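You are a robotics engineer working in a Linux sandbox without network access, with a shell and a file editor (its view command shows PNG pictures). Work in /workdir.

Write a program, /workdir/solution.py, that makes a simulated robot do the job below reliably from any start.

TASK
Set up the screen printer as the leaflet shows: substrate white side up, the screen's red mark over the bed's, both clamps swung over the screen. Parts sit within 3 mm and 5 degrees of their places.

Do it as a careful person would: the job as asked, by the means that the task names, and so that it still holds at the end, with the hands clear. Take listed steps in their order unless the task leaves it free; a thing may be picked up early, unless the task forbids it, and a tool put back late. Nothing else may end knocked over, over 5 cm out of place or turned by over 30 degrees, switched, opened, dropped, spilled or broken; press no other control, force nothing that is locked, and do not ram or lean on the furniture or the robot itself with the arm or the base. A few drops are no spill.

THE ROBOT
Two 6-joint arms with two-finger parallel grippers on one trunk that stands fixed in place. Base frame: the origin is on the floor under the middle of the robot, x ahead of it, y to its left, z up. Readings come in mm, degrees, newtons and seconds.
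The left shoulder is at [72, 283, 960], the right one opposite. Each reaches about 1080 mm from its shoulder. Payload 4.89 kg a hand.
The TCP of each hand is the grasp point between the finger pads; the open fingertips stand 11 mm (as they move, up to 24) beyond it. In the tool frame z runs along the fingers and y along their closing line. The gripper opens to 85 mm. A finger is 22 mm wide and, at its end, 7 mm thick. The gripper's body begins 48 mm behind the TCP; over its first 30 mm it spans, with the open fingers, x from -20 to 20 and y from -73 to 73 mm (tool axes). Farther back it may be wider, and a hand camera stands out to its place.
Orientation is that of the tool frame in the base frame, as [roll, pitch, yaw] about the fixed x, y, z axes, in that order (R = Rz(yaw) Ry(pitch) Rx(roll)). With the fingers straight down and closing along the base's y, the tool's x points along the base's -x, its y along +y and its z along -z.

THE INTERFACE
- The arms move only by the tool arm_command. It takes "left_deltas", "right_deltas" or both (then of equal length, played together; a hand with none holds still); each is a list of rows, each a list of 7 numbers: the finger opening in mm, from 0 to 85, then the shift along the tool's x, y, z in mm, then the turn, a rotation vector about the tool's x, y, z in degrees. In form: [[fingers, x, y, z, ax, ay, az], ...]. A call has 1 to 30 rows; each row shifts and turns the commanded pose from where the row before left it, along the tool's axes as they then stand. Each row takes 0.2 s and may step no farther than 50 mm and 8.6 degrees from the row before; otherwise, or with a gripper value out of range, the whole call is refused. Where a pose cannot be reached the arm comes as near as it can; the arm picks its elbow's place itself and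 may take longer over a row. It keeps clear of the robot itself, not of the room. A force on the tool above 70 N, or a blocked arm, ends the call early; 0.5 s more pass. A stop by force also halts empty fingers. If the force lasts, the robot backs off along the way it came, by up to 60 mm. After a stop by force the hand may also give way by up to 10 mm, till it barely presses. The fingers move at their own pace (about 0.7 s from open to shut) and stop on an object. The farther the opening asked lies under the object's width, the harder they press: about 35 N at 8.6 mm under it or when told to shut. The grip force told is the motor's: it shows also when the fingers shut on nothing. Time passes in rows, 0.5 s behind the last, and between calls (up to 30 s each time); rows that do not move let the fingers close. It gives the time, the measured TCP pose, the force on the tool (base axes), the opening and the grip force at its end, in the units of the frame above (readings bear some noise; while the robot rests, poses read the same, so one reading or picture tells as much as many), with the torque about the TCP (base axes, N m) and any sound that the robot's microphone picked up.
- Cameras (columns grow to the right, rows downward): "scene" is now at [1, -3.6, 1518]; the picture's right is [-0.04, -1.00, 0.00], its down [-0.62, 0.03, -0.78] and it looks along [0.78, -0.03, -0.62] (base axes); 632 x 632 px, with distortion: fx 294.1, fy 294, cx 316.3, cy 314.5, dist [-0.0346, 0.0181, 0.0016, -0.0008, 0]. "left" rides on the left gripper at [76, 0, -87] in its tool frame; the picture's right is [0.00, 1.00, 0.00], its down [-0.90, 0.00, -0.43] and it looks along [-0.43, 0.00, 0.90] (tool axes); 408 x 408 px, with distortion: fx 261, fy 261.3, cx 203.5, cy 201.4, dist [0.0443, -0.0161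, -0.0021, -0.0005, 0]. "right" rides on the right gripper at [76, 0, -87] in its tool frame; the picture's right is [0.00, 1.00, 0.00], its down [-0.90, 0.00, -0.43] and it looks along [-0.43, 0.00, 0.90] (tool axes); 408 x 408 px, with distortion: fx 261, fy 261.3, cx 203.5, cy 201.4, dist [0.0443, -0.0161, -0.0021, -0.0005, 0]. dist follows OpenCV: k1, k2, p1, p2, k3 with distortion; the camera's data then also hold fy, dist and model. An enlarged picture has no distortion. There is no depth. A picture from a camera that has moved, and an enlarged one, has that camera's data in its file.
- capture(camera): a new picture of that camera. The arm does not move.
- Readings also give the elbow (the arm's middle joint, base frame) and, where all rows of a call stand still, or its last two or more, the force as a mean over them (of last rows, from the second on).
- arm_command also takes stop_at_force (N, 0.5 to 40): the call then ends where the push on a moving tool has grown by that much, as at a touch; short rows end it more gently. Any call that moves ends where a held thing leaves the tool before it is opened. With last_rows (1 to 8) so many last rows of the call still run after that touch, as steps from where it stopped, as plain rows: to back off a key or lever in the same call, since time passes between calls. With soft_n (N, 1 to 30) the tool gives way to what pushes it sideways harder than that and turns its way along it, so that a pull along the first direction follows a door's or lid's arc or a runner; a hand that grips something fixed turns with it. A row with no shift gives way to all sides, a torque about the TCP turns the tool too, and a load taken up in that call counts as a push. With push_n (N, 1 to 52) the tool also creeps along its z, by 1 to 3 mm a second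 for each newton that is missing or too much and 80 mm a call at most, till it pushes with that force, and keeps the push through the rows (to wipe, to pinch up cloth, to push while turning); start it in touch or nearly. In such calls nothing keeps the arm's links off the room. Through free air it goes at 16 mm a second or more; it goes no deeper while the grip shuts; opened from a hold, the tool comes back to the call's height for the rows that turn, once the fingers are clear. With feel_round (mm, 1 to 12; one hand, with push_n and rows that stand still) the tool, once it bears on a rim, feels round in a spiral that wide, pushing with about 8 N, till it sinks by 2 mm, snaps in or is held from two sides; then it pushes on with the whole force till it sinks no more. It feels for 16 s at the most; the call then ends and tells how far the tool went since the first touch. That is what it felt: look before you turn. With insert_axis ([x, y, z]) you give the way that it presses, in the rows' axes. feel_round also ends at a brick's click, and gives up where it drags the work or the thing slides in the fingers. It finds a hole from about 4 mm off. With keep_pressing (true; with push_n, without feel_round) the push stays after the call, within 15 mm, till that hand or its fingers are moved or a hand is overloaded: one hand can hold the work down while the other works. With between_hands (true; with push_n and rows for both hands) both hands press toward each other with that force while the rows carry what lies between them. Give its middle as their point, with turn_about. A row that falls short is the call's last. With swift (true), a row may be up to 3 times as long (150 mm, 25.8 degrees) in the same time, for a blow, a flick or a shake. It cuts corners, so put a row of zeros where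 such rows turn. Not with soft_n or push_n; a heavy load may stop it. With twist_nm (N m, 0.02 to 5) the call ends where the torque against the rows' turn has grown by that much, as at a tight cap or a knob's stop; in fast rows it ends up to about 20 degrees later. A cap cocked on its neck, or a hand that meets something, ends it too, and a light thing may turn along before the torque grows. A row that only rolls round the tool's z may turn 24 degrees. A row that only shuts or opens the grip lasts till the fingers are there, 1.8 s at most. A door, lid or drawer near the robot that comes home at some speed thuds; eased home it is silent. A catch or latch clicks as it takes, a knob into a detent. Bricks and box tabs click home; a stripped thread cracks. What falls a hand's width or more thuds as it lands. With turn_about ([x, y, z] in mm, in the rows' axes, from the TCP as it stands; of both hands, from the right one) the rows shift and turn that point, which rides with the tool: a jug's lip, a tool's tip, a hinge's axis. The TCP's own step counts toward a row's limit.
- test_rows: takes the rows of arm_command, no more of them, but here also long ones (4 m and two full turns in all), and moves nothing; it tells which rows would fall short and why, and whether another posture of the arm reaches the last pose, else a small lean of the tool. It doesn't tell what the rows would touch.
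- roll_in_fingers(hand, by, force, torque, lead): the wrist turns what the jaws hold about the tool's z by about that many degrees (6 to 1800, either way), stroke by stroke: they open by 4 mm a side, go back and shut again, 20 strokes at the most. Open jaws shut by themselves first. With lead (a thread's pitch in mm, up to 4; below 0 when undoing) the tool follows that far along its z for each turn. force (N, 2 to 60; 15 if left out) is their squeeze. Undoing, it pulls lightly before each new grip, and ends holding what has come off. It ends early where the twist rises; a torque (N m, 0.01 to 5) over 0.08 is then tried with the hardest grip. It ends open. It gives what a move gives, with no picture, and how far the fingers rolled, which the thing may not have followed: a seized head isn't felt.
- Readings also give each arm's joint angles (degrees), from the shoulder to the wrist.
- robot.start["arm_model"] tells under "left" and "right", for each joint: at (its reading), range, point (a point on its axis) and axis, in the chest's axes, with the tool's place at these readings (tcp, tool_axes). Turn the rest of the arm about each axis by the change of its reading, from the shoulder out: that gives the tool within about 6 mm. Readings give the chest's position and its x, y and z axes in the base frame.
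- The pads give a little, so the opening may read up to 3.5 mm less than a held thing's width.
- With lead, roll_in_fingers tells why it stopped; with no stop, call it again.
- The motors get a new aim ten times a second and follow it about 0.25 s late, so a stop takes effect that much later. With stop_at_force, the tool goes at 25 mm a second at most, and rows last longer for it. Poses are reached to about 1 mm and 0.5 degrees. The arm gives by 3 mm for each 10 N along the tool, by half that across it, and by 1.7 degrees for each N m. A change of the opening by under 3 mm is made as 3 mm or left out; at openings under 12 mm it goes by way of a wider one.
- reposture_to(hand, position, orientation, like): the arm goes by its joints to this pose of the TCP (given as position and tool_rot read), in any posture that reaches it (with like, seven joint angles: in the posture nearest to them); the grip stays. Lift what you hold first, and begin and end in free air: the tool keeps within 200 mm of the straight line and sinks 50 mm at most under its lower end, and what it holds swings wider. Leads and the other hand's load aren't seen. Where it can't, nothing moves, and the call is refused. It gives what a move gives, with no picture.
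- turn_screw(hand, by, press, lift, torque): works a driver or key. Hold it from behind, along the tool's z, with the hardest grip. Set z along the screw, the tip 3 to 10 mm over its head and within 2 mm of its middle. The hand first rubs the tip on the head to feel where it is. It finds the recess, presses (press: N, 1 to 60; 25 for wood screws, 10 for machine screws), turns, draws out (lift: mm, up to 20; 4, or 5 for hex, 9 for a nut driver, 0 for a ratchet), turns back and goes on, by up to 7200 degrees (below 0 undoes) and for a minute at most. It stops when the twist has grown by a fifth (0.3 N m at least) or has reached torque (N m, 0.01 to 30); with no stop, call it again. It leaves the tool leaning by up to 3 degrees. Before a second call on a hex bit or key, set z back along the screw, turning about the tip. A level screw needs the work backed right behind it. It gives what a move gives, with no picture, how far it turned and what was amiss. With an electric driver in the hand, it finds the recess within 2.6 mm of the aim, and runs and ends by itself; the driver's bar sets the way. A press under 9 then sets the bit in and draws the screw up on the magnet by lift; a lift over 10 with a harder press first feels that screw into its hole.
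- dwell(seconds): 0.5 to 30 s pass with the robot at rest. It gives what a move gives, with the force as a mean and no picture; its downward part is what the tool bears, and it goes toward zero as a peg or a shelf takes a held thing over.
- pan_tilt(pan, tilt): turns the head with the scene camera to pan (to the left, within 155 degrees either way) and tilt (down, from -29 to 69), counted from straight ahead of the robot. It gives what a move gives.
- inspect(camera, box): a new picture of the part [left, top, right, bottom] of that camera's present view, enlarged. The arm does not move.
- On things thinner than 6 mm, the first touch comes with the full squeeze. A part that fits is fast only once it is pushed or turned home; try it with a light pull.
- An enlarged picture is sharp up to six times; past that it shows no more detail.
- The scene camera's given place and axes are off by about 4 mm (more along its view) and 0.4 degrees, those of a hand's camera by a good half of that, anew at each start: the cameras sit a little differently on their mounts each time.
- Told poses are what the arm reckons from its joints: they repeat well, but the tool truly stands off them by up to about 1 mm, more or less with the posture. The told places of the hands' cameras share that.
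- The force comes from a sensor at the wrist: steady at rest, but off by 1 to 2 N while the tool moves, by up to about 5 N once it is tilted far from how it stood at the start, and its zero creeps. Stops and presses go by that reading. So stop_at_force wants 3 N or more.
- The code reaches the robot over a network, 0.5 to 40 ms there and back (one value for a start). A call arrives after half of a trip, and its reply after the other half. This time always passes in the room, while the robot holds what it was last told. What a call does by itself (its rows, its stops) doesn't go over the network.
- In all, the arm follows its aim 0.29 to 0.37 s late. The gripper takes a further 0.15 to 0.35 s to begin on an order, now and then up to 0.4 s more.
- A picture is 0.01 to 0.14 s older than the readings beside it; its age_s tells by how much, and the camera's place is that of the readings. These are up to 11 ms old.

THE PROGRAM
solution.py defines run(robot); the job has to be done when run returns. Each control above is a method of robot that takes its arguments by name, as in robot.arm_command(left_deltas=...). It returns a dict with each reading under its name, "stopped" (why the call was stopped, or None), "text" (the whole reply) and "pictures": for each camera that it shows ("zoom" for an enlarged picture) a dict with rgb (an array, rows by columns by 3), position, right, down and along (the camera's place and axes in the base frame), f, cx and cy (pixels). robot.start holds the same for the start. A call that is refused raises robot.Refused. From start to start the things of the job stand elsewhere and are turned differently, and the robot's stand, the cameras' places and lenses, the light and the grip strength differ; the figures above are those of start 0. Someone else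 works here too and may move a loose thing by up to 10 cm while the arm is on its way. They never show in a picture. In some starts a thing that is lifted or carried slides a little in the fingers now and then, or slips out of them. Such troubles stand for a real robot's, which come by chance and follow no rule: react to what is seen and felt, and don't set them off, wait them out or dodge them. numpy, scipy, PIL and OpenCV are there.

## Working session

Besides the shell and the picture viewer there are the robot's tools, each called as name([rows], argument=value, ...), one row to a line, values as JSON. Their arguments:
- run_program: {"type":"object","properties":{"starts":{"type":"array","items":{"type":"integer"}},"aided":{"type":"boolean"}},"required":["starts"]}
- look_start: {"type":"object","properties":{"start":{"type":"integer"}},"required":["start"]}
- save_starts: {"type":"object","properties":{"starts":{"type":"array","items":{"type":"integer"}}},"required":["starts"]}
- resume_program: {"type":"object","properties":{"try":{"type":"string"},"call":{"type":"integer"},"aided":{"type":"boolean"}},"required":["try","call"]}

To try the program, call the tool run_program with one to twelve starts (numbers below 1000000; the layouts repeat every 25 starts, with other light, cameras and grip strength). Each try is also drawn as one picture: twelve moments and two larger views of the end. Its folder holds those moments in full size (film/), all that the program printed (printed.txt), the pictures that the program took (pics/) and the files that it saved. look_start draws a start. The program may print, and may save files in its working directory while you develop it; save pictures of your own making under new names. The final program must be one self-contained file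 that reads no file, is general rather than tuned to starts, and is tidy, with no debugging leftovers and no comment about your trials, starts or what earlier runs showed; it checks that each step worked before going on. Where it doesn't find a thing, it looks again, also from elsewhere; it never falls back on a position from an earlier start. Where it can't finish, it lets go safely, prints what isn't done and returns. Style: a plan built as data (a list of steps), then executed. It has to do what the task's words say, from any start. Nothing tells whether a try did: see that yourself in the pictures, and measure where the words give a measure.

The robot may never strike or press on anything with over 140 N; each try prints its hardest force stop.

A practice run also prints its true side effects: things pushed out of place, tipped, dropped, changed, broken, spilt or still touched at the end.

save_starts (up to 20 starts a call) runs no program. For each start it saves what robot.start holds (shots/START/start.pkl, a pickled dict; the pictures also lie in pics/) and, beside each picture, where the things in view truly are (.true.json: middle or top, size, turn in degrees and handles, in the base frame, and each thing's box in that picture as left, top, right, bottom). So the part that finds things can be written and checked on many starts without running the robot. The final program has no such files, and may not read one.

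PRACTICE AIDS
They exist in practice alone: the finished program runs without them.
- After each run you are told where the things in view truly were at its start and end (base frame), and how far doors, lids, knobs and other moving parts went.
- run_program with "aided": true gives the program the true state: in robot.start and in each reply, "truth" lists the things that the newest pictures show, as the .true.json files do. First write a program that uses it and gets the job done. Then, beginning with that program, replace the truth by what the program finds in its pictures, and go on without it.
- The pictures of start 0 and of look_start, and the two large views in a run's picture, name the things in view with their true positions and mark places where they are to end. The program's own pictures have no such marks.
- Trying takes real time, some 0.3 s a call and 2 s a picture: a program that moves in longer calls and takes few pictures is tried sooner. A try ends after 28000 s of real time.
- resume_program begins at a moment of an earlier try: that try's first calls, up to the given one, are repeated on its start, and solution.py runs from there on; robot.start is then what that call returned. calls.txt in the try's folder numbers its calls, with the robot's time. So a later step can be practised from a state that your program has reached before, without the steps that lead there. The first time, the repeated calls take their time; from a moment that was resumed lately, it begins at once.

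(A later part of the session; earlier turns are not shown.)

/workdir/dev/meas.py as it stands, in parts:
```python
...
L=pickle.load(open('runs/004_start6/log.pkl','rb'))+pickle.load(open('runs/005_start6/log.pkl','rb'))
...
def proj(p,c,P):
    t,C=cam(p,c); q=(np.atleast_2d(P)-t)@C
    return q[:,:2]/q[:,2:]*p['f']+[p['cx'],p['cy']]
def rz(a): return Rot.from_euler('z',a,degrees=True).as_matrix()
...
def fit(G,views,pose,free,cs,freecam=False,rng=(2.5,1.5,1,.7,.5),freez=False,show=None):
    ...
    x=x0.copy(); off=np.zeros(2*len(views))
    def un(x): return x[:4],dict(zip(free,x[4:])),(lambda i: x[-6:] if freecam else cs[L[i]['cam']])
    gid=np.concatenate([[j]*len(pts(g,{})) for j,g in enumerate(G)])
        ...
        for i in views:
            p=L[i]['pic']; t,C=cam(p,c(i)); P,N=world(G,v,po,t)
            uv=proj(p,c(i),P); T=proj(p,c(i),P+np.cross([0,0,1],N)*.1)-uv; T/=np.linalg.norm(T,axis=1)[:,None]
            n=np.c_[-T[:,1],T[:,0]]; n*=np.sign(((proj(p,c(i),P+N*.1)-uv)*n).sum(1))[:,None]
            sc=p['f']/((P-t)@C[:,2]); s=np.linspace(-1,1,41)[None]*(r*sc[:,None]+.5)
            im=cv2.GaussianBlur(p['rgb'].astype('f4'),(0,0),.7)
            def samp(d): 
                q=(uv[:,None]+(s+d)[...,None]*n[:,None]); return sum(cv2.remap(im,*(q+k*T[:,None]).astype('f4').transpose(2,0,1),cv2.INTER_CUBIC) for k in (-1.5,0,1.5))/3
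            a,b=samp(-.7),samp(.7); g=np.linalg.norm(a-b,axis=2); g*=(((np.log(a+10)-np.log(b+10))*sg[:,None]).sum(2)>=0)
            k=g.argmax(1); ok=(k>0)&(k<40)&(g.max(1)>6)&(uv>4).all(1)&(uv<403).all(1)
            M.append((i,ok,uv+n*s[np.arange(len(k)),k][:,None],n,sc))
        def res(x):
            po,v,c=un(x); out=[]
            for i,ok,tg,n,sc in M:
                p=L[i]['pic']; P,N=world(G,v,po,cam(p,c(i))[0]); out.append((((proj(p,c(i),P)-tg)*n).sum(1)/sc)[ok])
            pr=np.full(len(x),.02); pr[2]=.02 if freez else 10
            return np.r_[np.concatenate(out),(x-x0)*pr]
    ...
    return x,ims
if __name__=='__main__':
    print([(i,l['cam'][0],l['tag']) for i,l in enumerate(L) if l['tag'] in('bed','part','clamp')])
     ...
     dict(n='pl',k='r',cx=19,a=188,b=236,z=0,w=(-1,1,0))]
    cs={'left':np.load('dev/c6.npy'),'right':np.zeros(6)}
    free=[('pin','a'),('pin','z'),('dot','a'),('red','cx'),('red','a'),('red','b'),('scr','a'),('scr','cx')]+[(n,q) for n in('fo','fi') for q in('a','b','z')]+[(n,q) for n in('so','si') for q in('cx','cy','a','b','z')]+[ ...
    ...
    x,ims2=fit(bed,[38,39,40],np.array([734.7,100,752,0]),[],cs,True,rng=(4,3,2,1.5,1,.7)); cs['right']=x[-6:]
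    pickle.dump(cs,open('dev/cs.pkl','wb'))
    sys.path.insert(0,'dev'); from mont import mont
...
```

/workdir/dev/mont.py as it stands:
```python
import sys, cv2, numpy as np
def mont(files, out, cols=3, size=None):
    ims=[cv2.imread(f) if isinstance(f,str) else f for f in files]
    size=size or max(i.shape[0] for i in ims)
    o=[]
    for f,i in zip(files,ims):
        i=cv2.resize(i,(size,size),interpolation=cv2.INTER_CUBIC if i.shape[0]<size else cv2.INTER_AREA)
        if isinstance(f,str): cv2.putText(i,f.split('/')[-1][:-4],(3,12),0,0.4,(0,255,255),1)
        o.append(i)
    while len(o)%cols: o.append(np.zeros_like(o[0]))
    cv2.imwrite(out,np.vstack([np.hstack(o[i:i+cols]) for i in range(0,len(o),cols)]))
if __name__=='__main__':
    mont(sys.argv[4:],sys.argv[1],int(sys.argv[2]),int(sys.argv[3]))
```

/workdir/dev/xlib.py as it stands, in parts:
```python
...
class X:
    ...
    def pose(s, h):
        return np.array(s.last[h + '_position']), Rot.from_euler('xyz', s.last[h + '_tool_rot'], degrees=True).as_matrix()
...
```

View /workdir/dev/m.png

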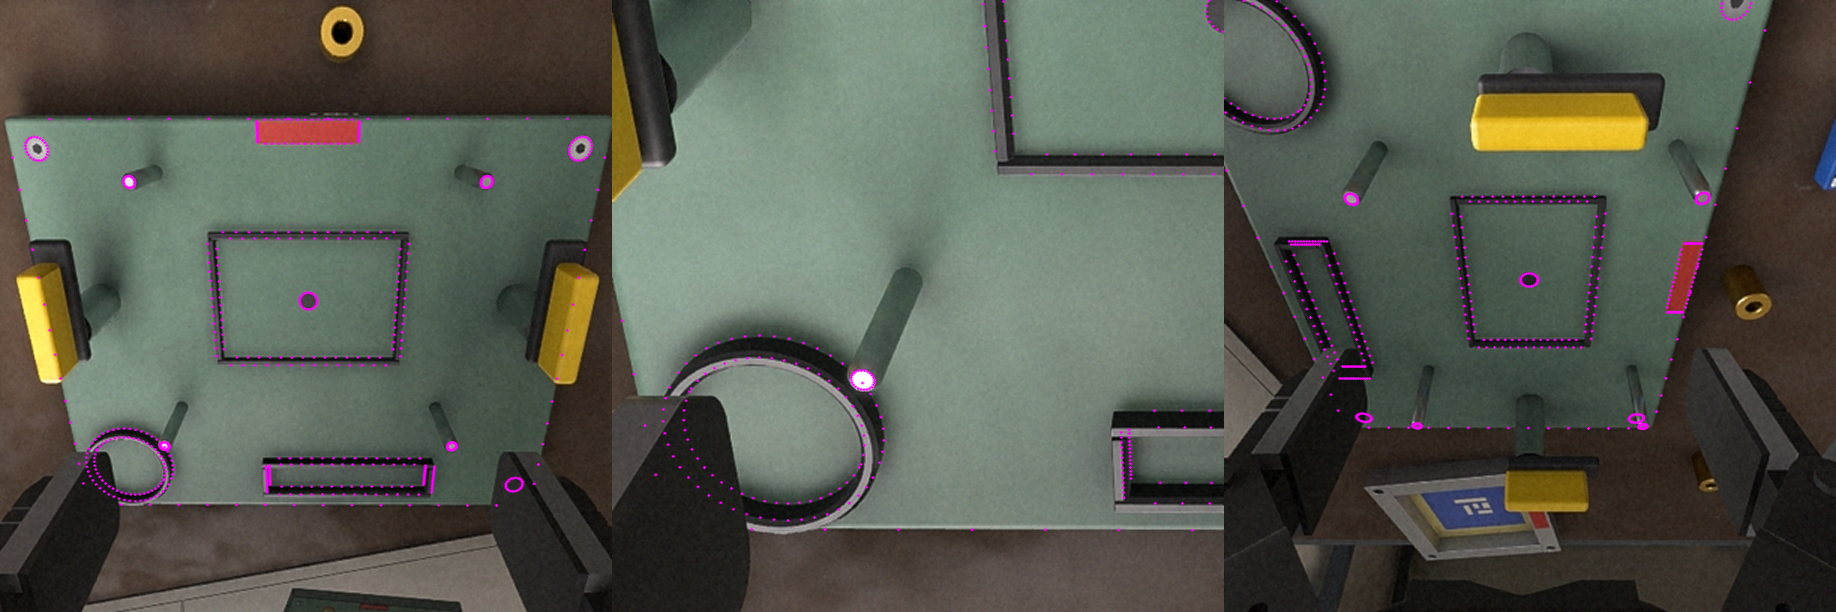

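```bash
cd /workdir; sed -i 's/pr=np.full(len(x),.02); pr\[2\]=.02 if freez else 10/pr=np.full(len(x),.02); pr[2]=.02\n            if freecam: pr[-6:]=[.1,.1,.1,1,1,1]/; s/    def un(x): return x\[:4\]/    def un(x): return np.r_[x[:2],x[2] if freez else pose[2],x[3]]/; s/a,b=samp(-.7),samp(.7);/a,b=samp(-.7).clip(0),samp(.7).clip(0);/' dev/meas.py
cat > dev/meas2.py <<'EOF'
import sys; sys.path.insert(0,'dev')
from meas import *
from mont import mont
D=(-1,-1,-1);B=(1,1,1)
bed=[dict(n='pin',k='c',a=2.0,z=35,at=[(54,62),(54,-62),(-54,62),(-54,-62)],w=B),dict(n='dot',k='c',a=4,z=0),
     dict(n='red',k='r',cx=-69,a=8,b=40,z=0,w=(1,-1,0)),dict(n='scr',k='c',a=4.4,z=0,at=[(-63,108),(-63,-108)],w=(1,-1,0)),dict(n='sc2',k='c',cx=101,cy=108,a=4.4,z=0,w=(1,-1,0))]
cs={'left':np.load('dev/c6.npy'),'right':np.zeros(6)}
free=[('pin','a'),('pin','z'),('dot','a'),('red','cx'),('red','a'),('red','b'),('scr','a'),('scr','cx'),('sc2','cx'),('sc2','cy')]
x,ims=fit(bed,[1,2,3,4,5,6,7,8,29,30,31],np.array([734.7,101.3,752,0]),free,cs,True); cs['left']=x[-6:]
x,ims2=fit(bed,[38,39,40],np.array([734.7,100,752,0]),[],cs,True,rng=(4,3,2,1.5,1,.7)); cs['right']=x[-6:]
pickle.dump(cs,open('dev/cs.pkl','wb'))
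def ortho(i,pose,z,box,s):
    a,b=np.meshgrid(np.arange(box[1],box[0],-s),np.arange(box[3],box[2],-s),indexing='ij')
    W=np.stack([a,b,a*0+z],-1)@rz(pose[3]).T+pose[:3]; p=L[i]['pic']
    uv=proj(p,cs[L[i]['cam']],W.reshape(-1,3)).reshape(a.shape+(2,)).astype('f4')
    im=cv2.remap(p['rgb'],uv[...,0],uv[...,1],cv2.INTER_CUBIC)[...,::-1].copy()
    im=(255*(im/255.)**.6).astype('u1')
    o=im.copy()
    for v in range(-200,200,5):
        cv2.line(o,(0,round((box[1]-v)/s)),(9999,round((box[1]-v)/s)),(255,255,0),1);cv2.line(o,(round((box[3]-v)/s),0),(round((box[3]-v)/s),9999),(255,255,0),1)
    im=cv2.addWeighted(im,.82,o,.18,0)
    for v in range(-200,200,10):
        cv2.putText(im,str(v),(round((box[3]-v)/s)-8,10),0,.35,(0,255,255),1);cv2.putText(im,str(v),(0,round((box[1]-v)/s)+3),0,.35,(0,255,255),1)
    return im
if __name__=='__main__':
    rows=[]
    for i in (1,7,8,30):
        x,_=fit(bed,[i],np.array([734.7,101.3,752,0]),[],cs,freez=True)
        rows.append(np.hstack([ortho(i,x[:4],z,(62,118,-120,70),.21) for z in (0,6)]))
    cv2.imwrite('dev/m.png',np.vstack(rows))
EOF
python3 dev/meas2.py
```

```text
pose [734.72 101.34 752.     0.04] rms 0.154 n 1458 cam [ 1.94 -0.88  1.27 -0.35 -0.21 -0.  ]
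   {'pin.a': 1.94, 'pin.z': 34.79, 'dot.a': 3.85, 'red.cx': -69.12, 'red.a': 8.62, 'red.b': 39.98, 'scr.a': 4.42, 'scr.cx': 0.09, 'sc2.cx': 101.17, 'sc2.cy': 110.49}
pose [735.65 101.77 752.     0.02] rms 0.116 n 639 cam [ 2.43  0.62  4.45 -0.1  -0.04 -0.03]
   {}
pose [734.48 101.3  751.42   0.08] rms 0.124 n 91 cam 
   {}
pose [734.73 101.42 751.7    0.07] rms 0.14 n 220 cam 
   {}
pose [734.72 101.12 752.25   0.07] rms 0.187 n 229 cam 
   {}
pose [734.82 101.38 751.93   0.03] rms 0.223 n 199 cam 
   {}
```

View /workdir/dev/m.png

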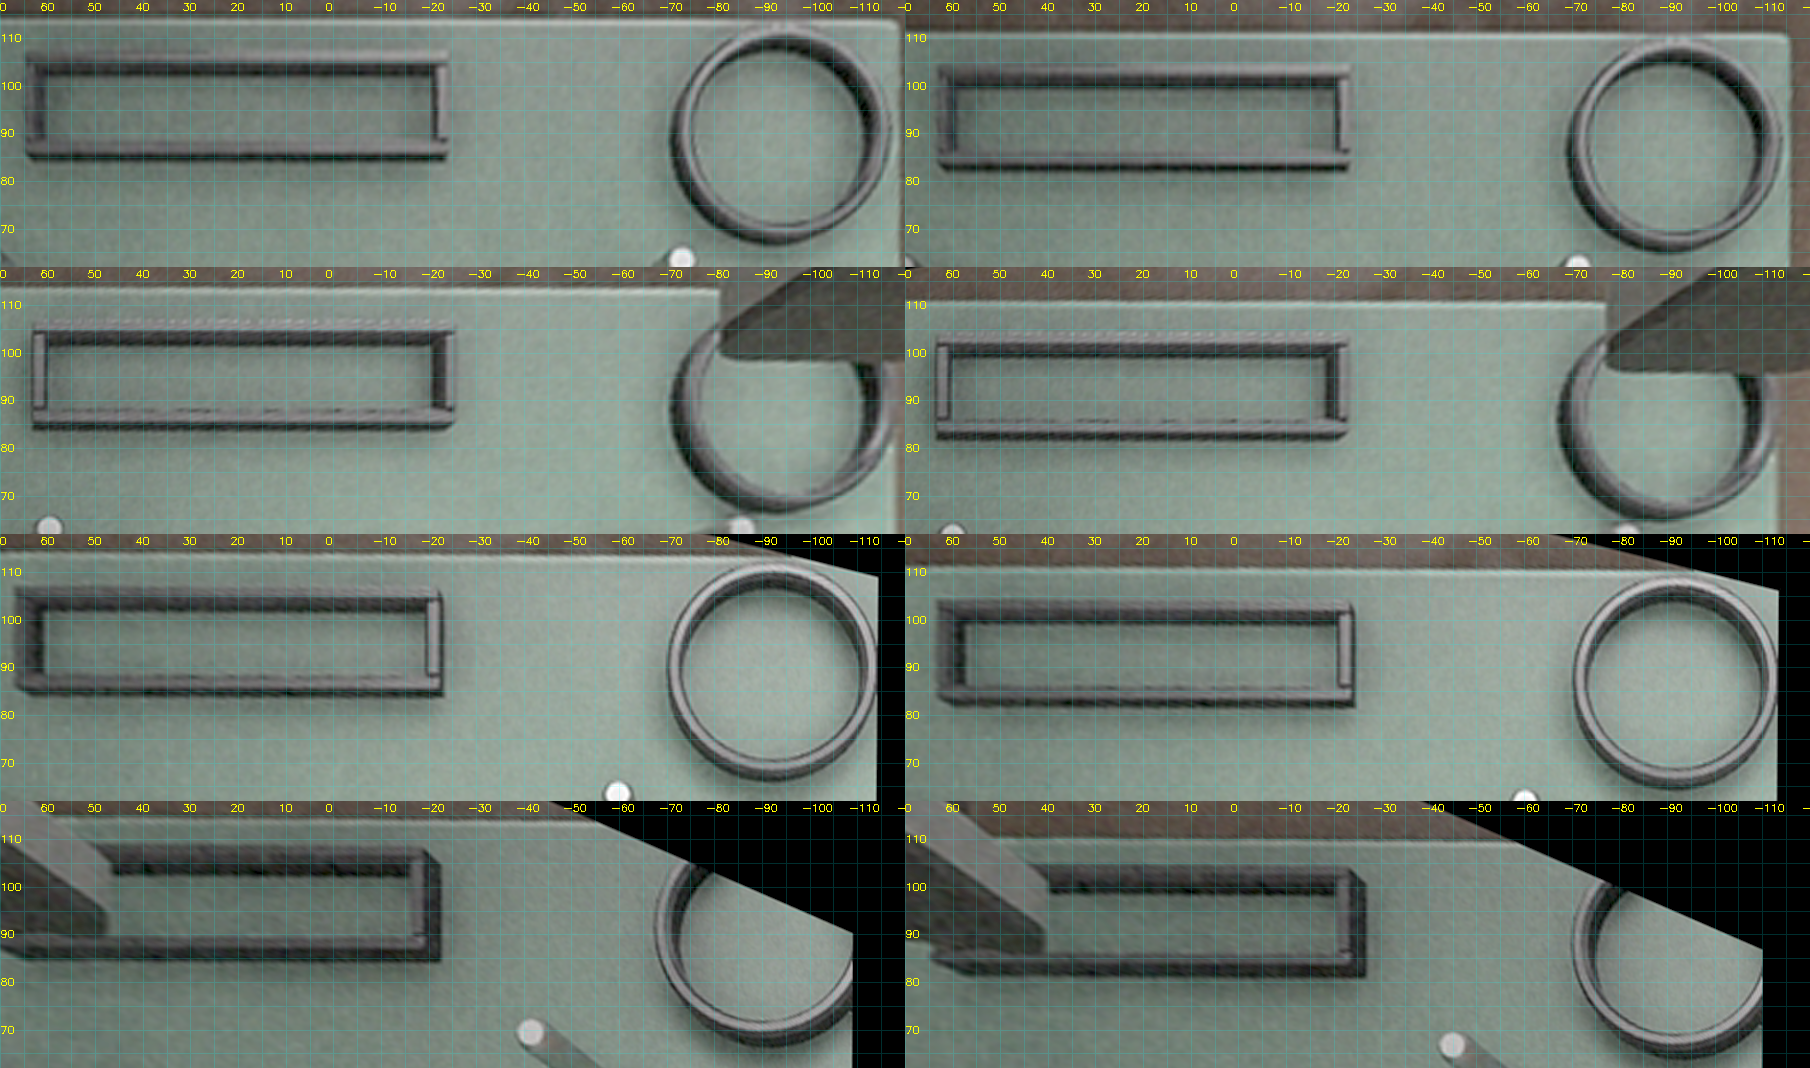

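```bash
cd /workdir; cat > dev/meas3.py <<'EOF'
import sys; sys.path.insert(0,'dev')
from meas2 import *
print('=====')
A=lambda n,*q:[(n,k) for k in q]
out=[]
nest=[dict(n='b',k='r',a=78,b=54,z=10,w=B),dict(n='d',k='c',a=1.3,z=10,at=[(i*12,j*12) for i in(-1,0,1) for j in(-1,0,1)],w=D),dict(n='ro',k='r',a=48,b=48,z=13,zf=10,w=D),dict(n='ri',k='r',a=43,b=43,z=13,zf=10,w=D,hollow=1)]
x,i=fit(nest,[12,41,42],np.array([812.5,-98,740,167]),A('b','a','b','z')+A('d','a','z')+A('ro','a','b','z','zf')+A('ri','a','b'),cs,rng=(3,2,1,.7,.5)); out+=i[:2]
sub=[dict(n='b',k='r',a=42,b=42,z=10),dict(n='w',k='r',a=39,b=39,z=11,w=(1,1,0))]
x,i=fit(sub,[36,37],np.array([597,38,740,-177]),A('b','a','b','z')+A('w','a','b','z'),cs,rng=(2,1,.7,.5)); out+=i[:1]
scr=[dict(n='o',k='r',a=124,b=140,z=14,w=B),dict(n='i',k='r',a=92,b=108,z=14,hollow=1),dict(n='h',k='c',a=3.6,z=14,at=[(54,62),(54,-62),(-54,62),(-54,-62)],w=D),dict(n='r',k='r',cx=-54,a=13,b=40,z=14,w=(1,-1,0)),dict(n='bl',k='r',a=72,b=84,z=1,w=(-1,0,1))]
x,i=fit(scr,[9,34,35],np.array([783,356,740,10]),A('o','a','b','z')+A('i','a','b','z')+A('h','a','z')+A('r','cx','a','b')+A('bl','a','b','z','cx','cy'),cs,rng=(4,3,2,1,.7,.5)); out+=i[:2]
sq=[dict(n='b',k='r',a=80,b=14,z=20),dict(n='t',k='r',a=74,b=6,z=32)]
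x,i=fit(sq,[14,43,44],np.array([706.5,-190,740,85]),A('b','a','b','z')+A('t','a','b','z'),cs,rng=(2.5,2,1,.7,.5)); out+=i[:3]
pot=[dict(n='t',k='c',a=19,z=37)]
x,i=fit(pot,[15,45,46],np.array([606.5,-181,740,0]),A('t','a','z'),cs,rng=(2.5,2,1,.7,.5)); out+=i[1:2]
cl=[dict(n='t',k='r',cx=-8,a=39,b=7,z=65)]
x,i=fit(cl,[2,7,8,32,33],np.array([734.7,193.4,752,0]),A('t','a','b','z'),cs,rng=(2.5,2,1,.7,.5)); out+=[i[1],i[3],i[4]]
sp=[dict(n='t',k='c',a=7.6,z=22),dict(n='h',k='c',a=3.5,z=22,w=D)]
x,i=fit(sp,[10,11],np.array([612,280,740,0]),A('t','a','z')+A('h','a','z'),cs,rng=(2.5,2,1,.7,.5))
mont(out,'dev/m.png',4,460)
EOF
python3 dev/meas3.py | sed -n '/=====/,$p'
```

```text
=====
pose [812.29 -96.84 740.   166.85] rms 0.176 n 1044 cam 
   {'b.a': 77.32, 'b.b': 53.04, 'b.z': 7.45, 'd.a': 1.12, 'd.z': 8.0, 'ro.a': 49.55, 'ro.b': 48.59, 'ro.z': 8.54, 'ro.zf': 8.06, 'ri.a': 39.95, 'ri.b': 42.08}
pose [ 597.07   38.67  740.   -177.28] rms 0.09 n 197 cam 
   {'b.a': 40.46, 'b.b': 40.06, 'b.z': 9.87, 'w.a': 37.37, 'w.b': 37.73, 'w.z': 7.66}
pose [781.98 356.95 740.    10.36] rms 0.148 n 869 cam 
   {'o.a': 122.62, 'o.b': 138.46, 'o.z': 10.92, 'i.a': 91.58, 'i.b': 107.57, 'i.z': 10.7, 'h.a': 3.72, 'h.z': 10.17, 'r.cx': -54.26, 'r.a': 11.69, 'r.b': 38.61, 'bl.a': 71.58, 'bl.b': 79.42, 'bl.z': -1.66, 'bl.cx': -0.01, 'bl.cy': 0.01}
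pose [ 707.17 -188.97  740.     84.77] rms 0.076 n 288 cam 
   {'b.a': 78.32, 'b.b': 14.1, 'b.z': 18.55, 't.a': 71.68, 't.b': 5.7, 't.z': 28.99}
pose [ 607.32 -179.87  740.      0.14] rms 0.106 n 129 cam 
   {'t.a': 18.37, 't.z': 34.04}
pose [735.3  192.94 752.    -0.07] rms 0.045 n 109 cam 
   {'t.a': 38.02, 't.b': 6.67, 't.z': 67.34}
pose [611.79 280.28 740.    -0.01] rms 0.035 n 144 cam 
   {'t.a': 7.51, 't.z': 17.84, 'h.a': 3.94, 'h.z': 16.45}
```

View /workdir/dev/m.png

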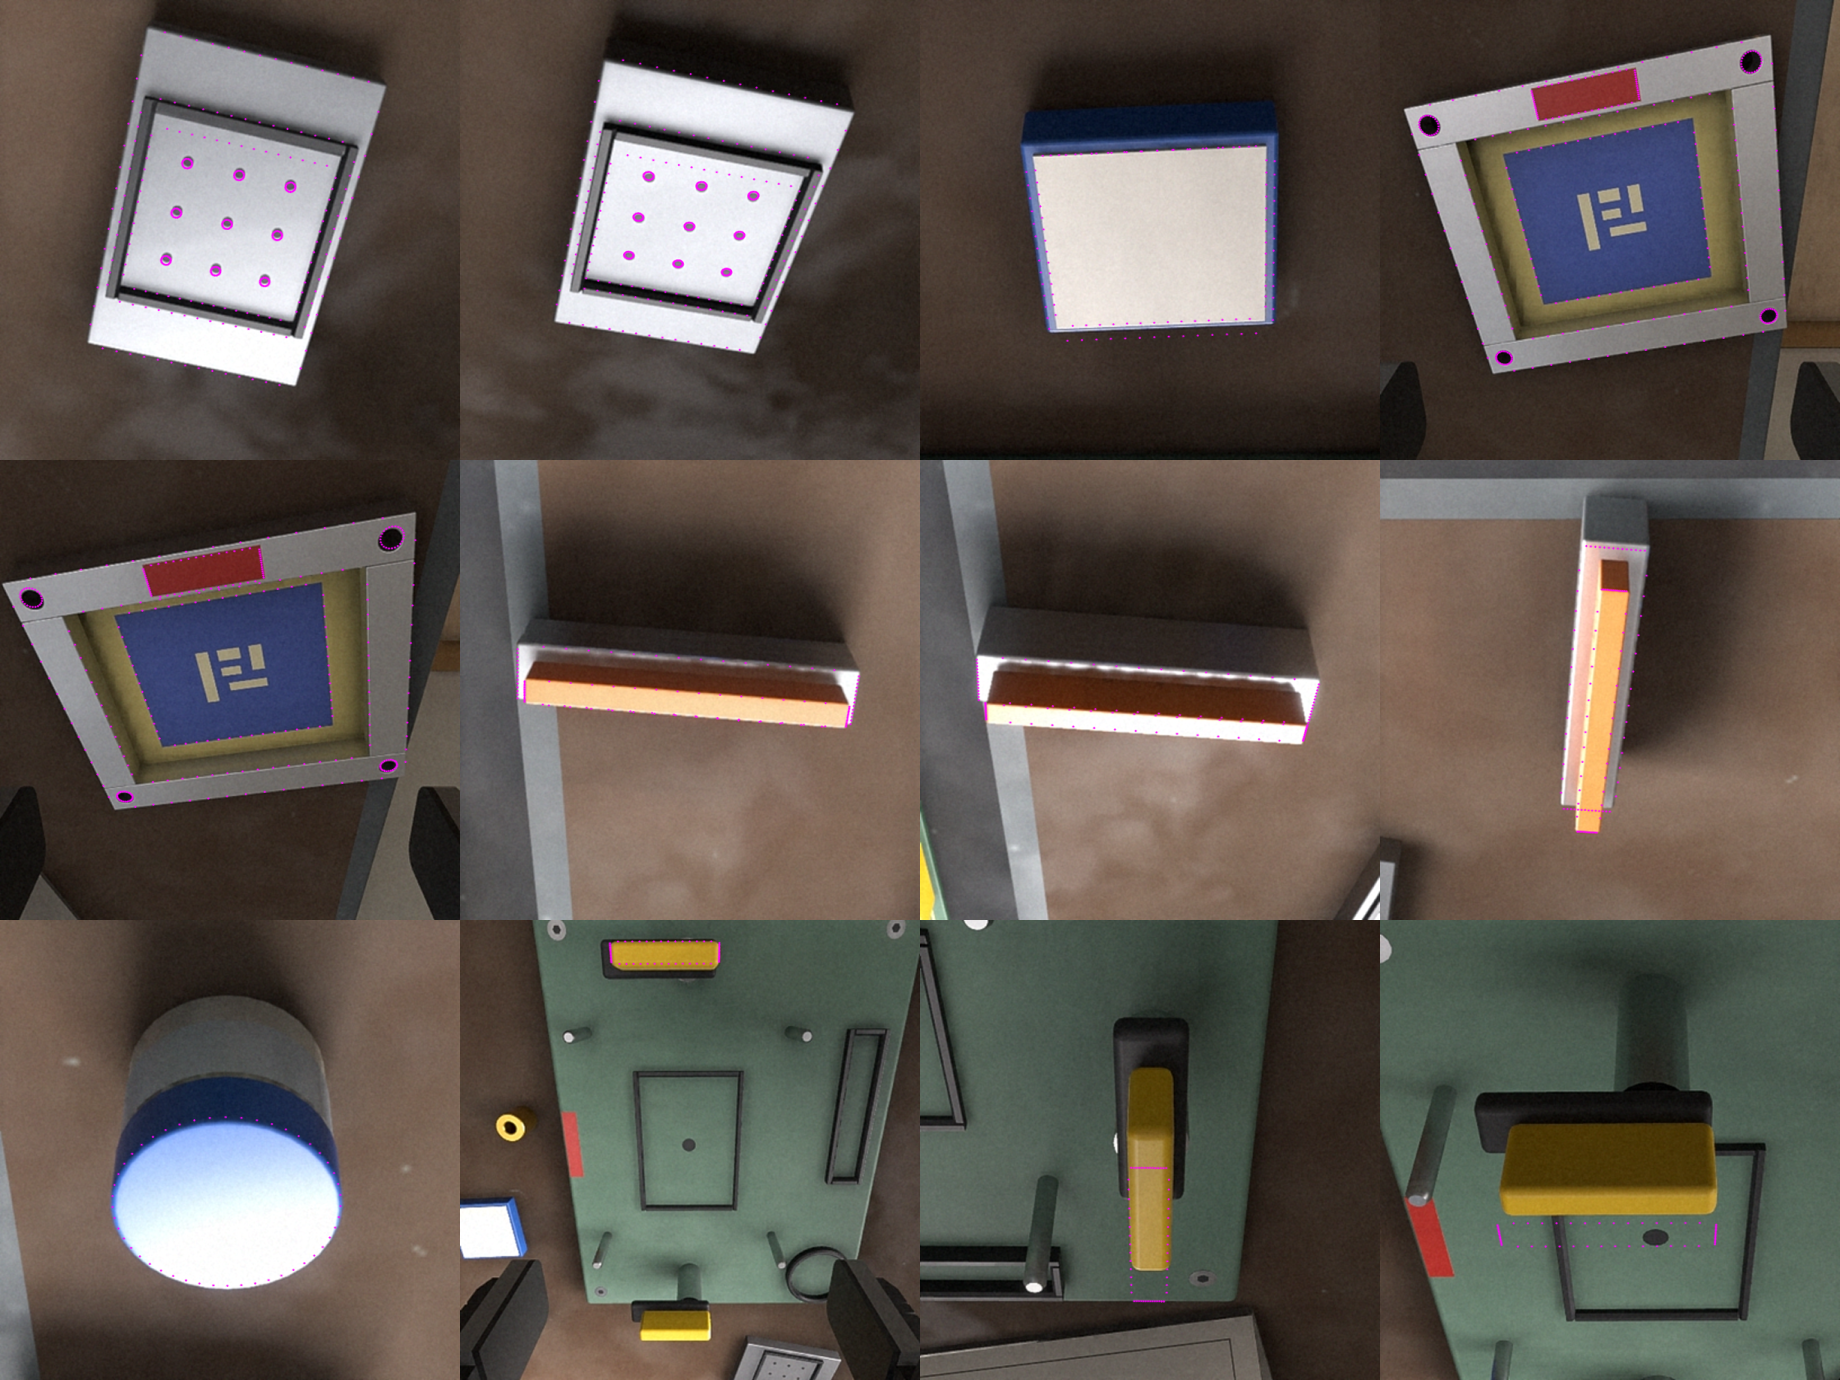

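```bash
cd /workdir; sed -i 's/,752,0\]/,755,0]/g' dev/meas2.py dev/meas3.py; sed -i "s/a=39,b=7,z=65/a=38,b=7,z=62/; s/dict(n='w',k='r',a=39,b=39,z=11/dict(n='w',k='r',a=38,b=38,z=11/; s/dict(n='t',k='r',a=74,b=6/dict(n='t',k='r',a=72,b=6/; s/a=72,b=84/a=72,b=80/; s/rng=(3,2,1,.7,.5)); out+=i\[:2\]/rng=(1.5,1,.7,.5)); out+=i[:2]/; s/np.array(\[812.5,-98,740,167\])/np.array([812.5,-97,740,167])/; s/np.array(\[597,38,740,-177\])/np.array([597,38.6,740,-177])/; s/rng=(2,1,.7,.5)/rng=(1,.7,.5)/" dev/meas3.py; python3 dev/meas3.py
cat >> dev/meas3.py <<'EOF'
pose=np.array([735,193.3,755,0.])
ims=[ortho(33,pose,z,(-45,25,-35,35),.16) for z in (43,62)]+[ortho(32,pose,z,(-45,25,-35,35),.16) for z in (43,62)]
pose=np.array([812.3,-97,740,166.85])
ims+=[ortho(i,pose,13,(-35,35,-35,35),.16) for i in (12,42)]
pose=np.array([782,357,740,10.36])
ims+=[ortho(9,pose,1,(-35,35,-35,35),.16),ortho(9,pose,14,(-75,-5,5,75),.16)]
mont(ims,'dev/m.png',4,438)
EOF
python3 dev/meas3.py >/dev/null
```

```text
pose [734.74 101.25 755.     0.07] rms 0.15 n 1513 cam [ 1.77  0.65 -1.31 -0.3  -0.18 -0.03]
   {'pin.a': 1.96, 'pin.z': 34.73, 'dot.a': 3.86, 'red.cx': -69.05, 'red.a': 8.59, 'red.b': 39.96, 'scr.a': 3.05, 'scr.cx': -1.44, 'sc2.cx': 100.88, 'sc2.cy': 109.6}
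pose [735.65 101.77 755.     0.02] rms 0.124 n 642 cam [ 2.41  1.92  1.74 -0.1  -0.04 -0.02]
   {}
=====
pose [812.31 -96.74 740.   166.81] rms 0.117 n 1111 cam 
   {'b.a': 76.51, 'b.b': 52.9, 'b.z': 10.22, 'd.a': 1.13, 'd.z': 9.76, 'ro.a': 49.72, 'ro.b': 48.89, 'ro.z': 10.55, 'ro.zf': 9.97, 'ri.a': 42.97, 'ri.b': 42.79}
pose [ 596.87   38.55  740.   -177.32] rms 0.065 n 204 cam 
   {'b.a': 41.41, 'b.b': 40.7, 'b.z': 9.27, 'w.a': 37.89, 'w.b': 37.95, 'w.z': 9.45}
pose [782.07 356.91 740.    10.41] rms 0.102 n 955 cam 
   {'o.a': 123.36, 'o.b': 139.15, 'o.z': 12.97, 'i.a': 92.11, 'i.b': 108.06, 'i.z': 12.58, 'h.a': 3.73, 'h.z': 12.66, 'r.cx': -54.01, 'r.a': 11.93, 'r.b': 39.63, 'bl.a': 72.04, 'bl.b': 79.85, 'bl.z': 0.3, 'bl.cx': -0.07, 'bl.cy': 0.02}
pose [ 707.36 -189.01  740.     84.71] rms 0.101 n 286 cam 
   {'b.a': 78.91, 'b.b': 14.18, 'b.z': 20.28, 't.a': 71.94, 't.b': 5.91, 't.z': 31.3}
pose [ 608.52 -180.03  740.     -0.03] rms 0.032 n 3 cam 
   {'t.a': 25.69, 't.z': 40.8}
pose [734.9  193.17 755.     0.06] rms 0.138 n 250 cam 
   {'t.a': 39.0, 't.b': 7.87, 't.z': 59.54}
pose [611.9  280.17 740.    -0.01] rms 0.046 n 144 cam 
   {'t.a': 7.52, 't.z': 20.71, 'h.a': 3.94, 'h.z': 19.33}
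```

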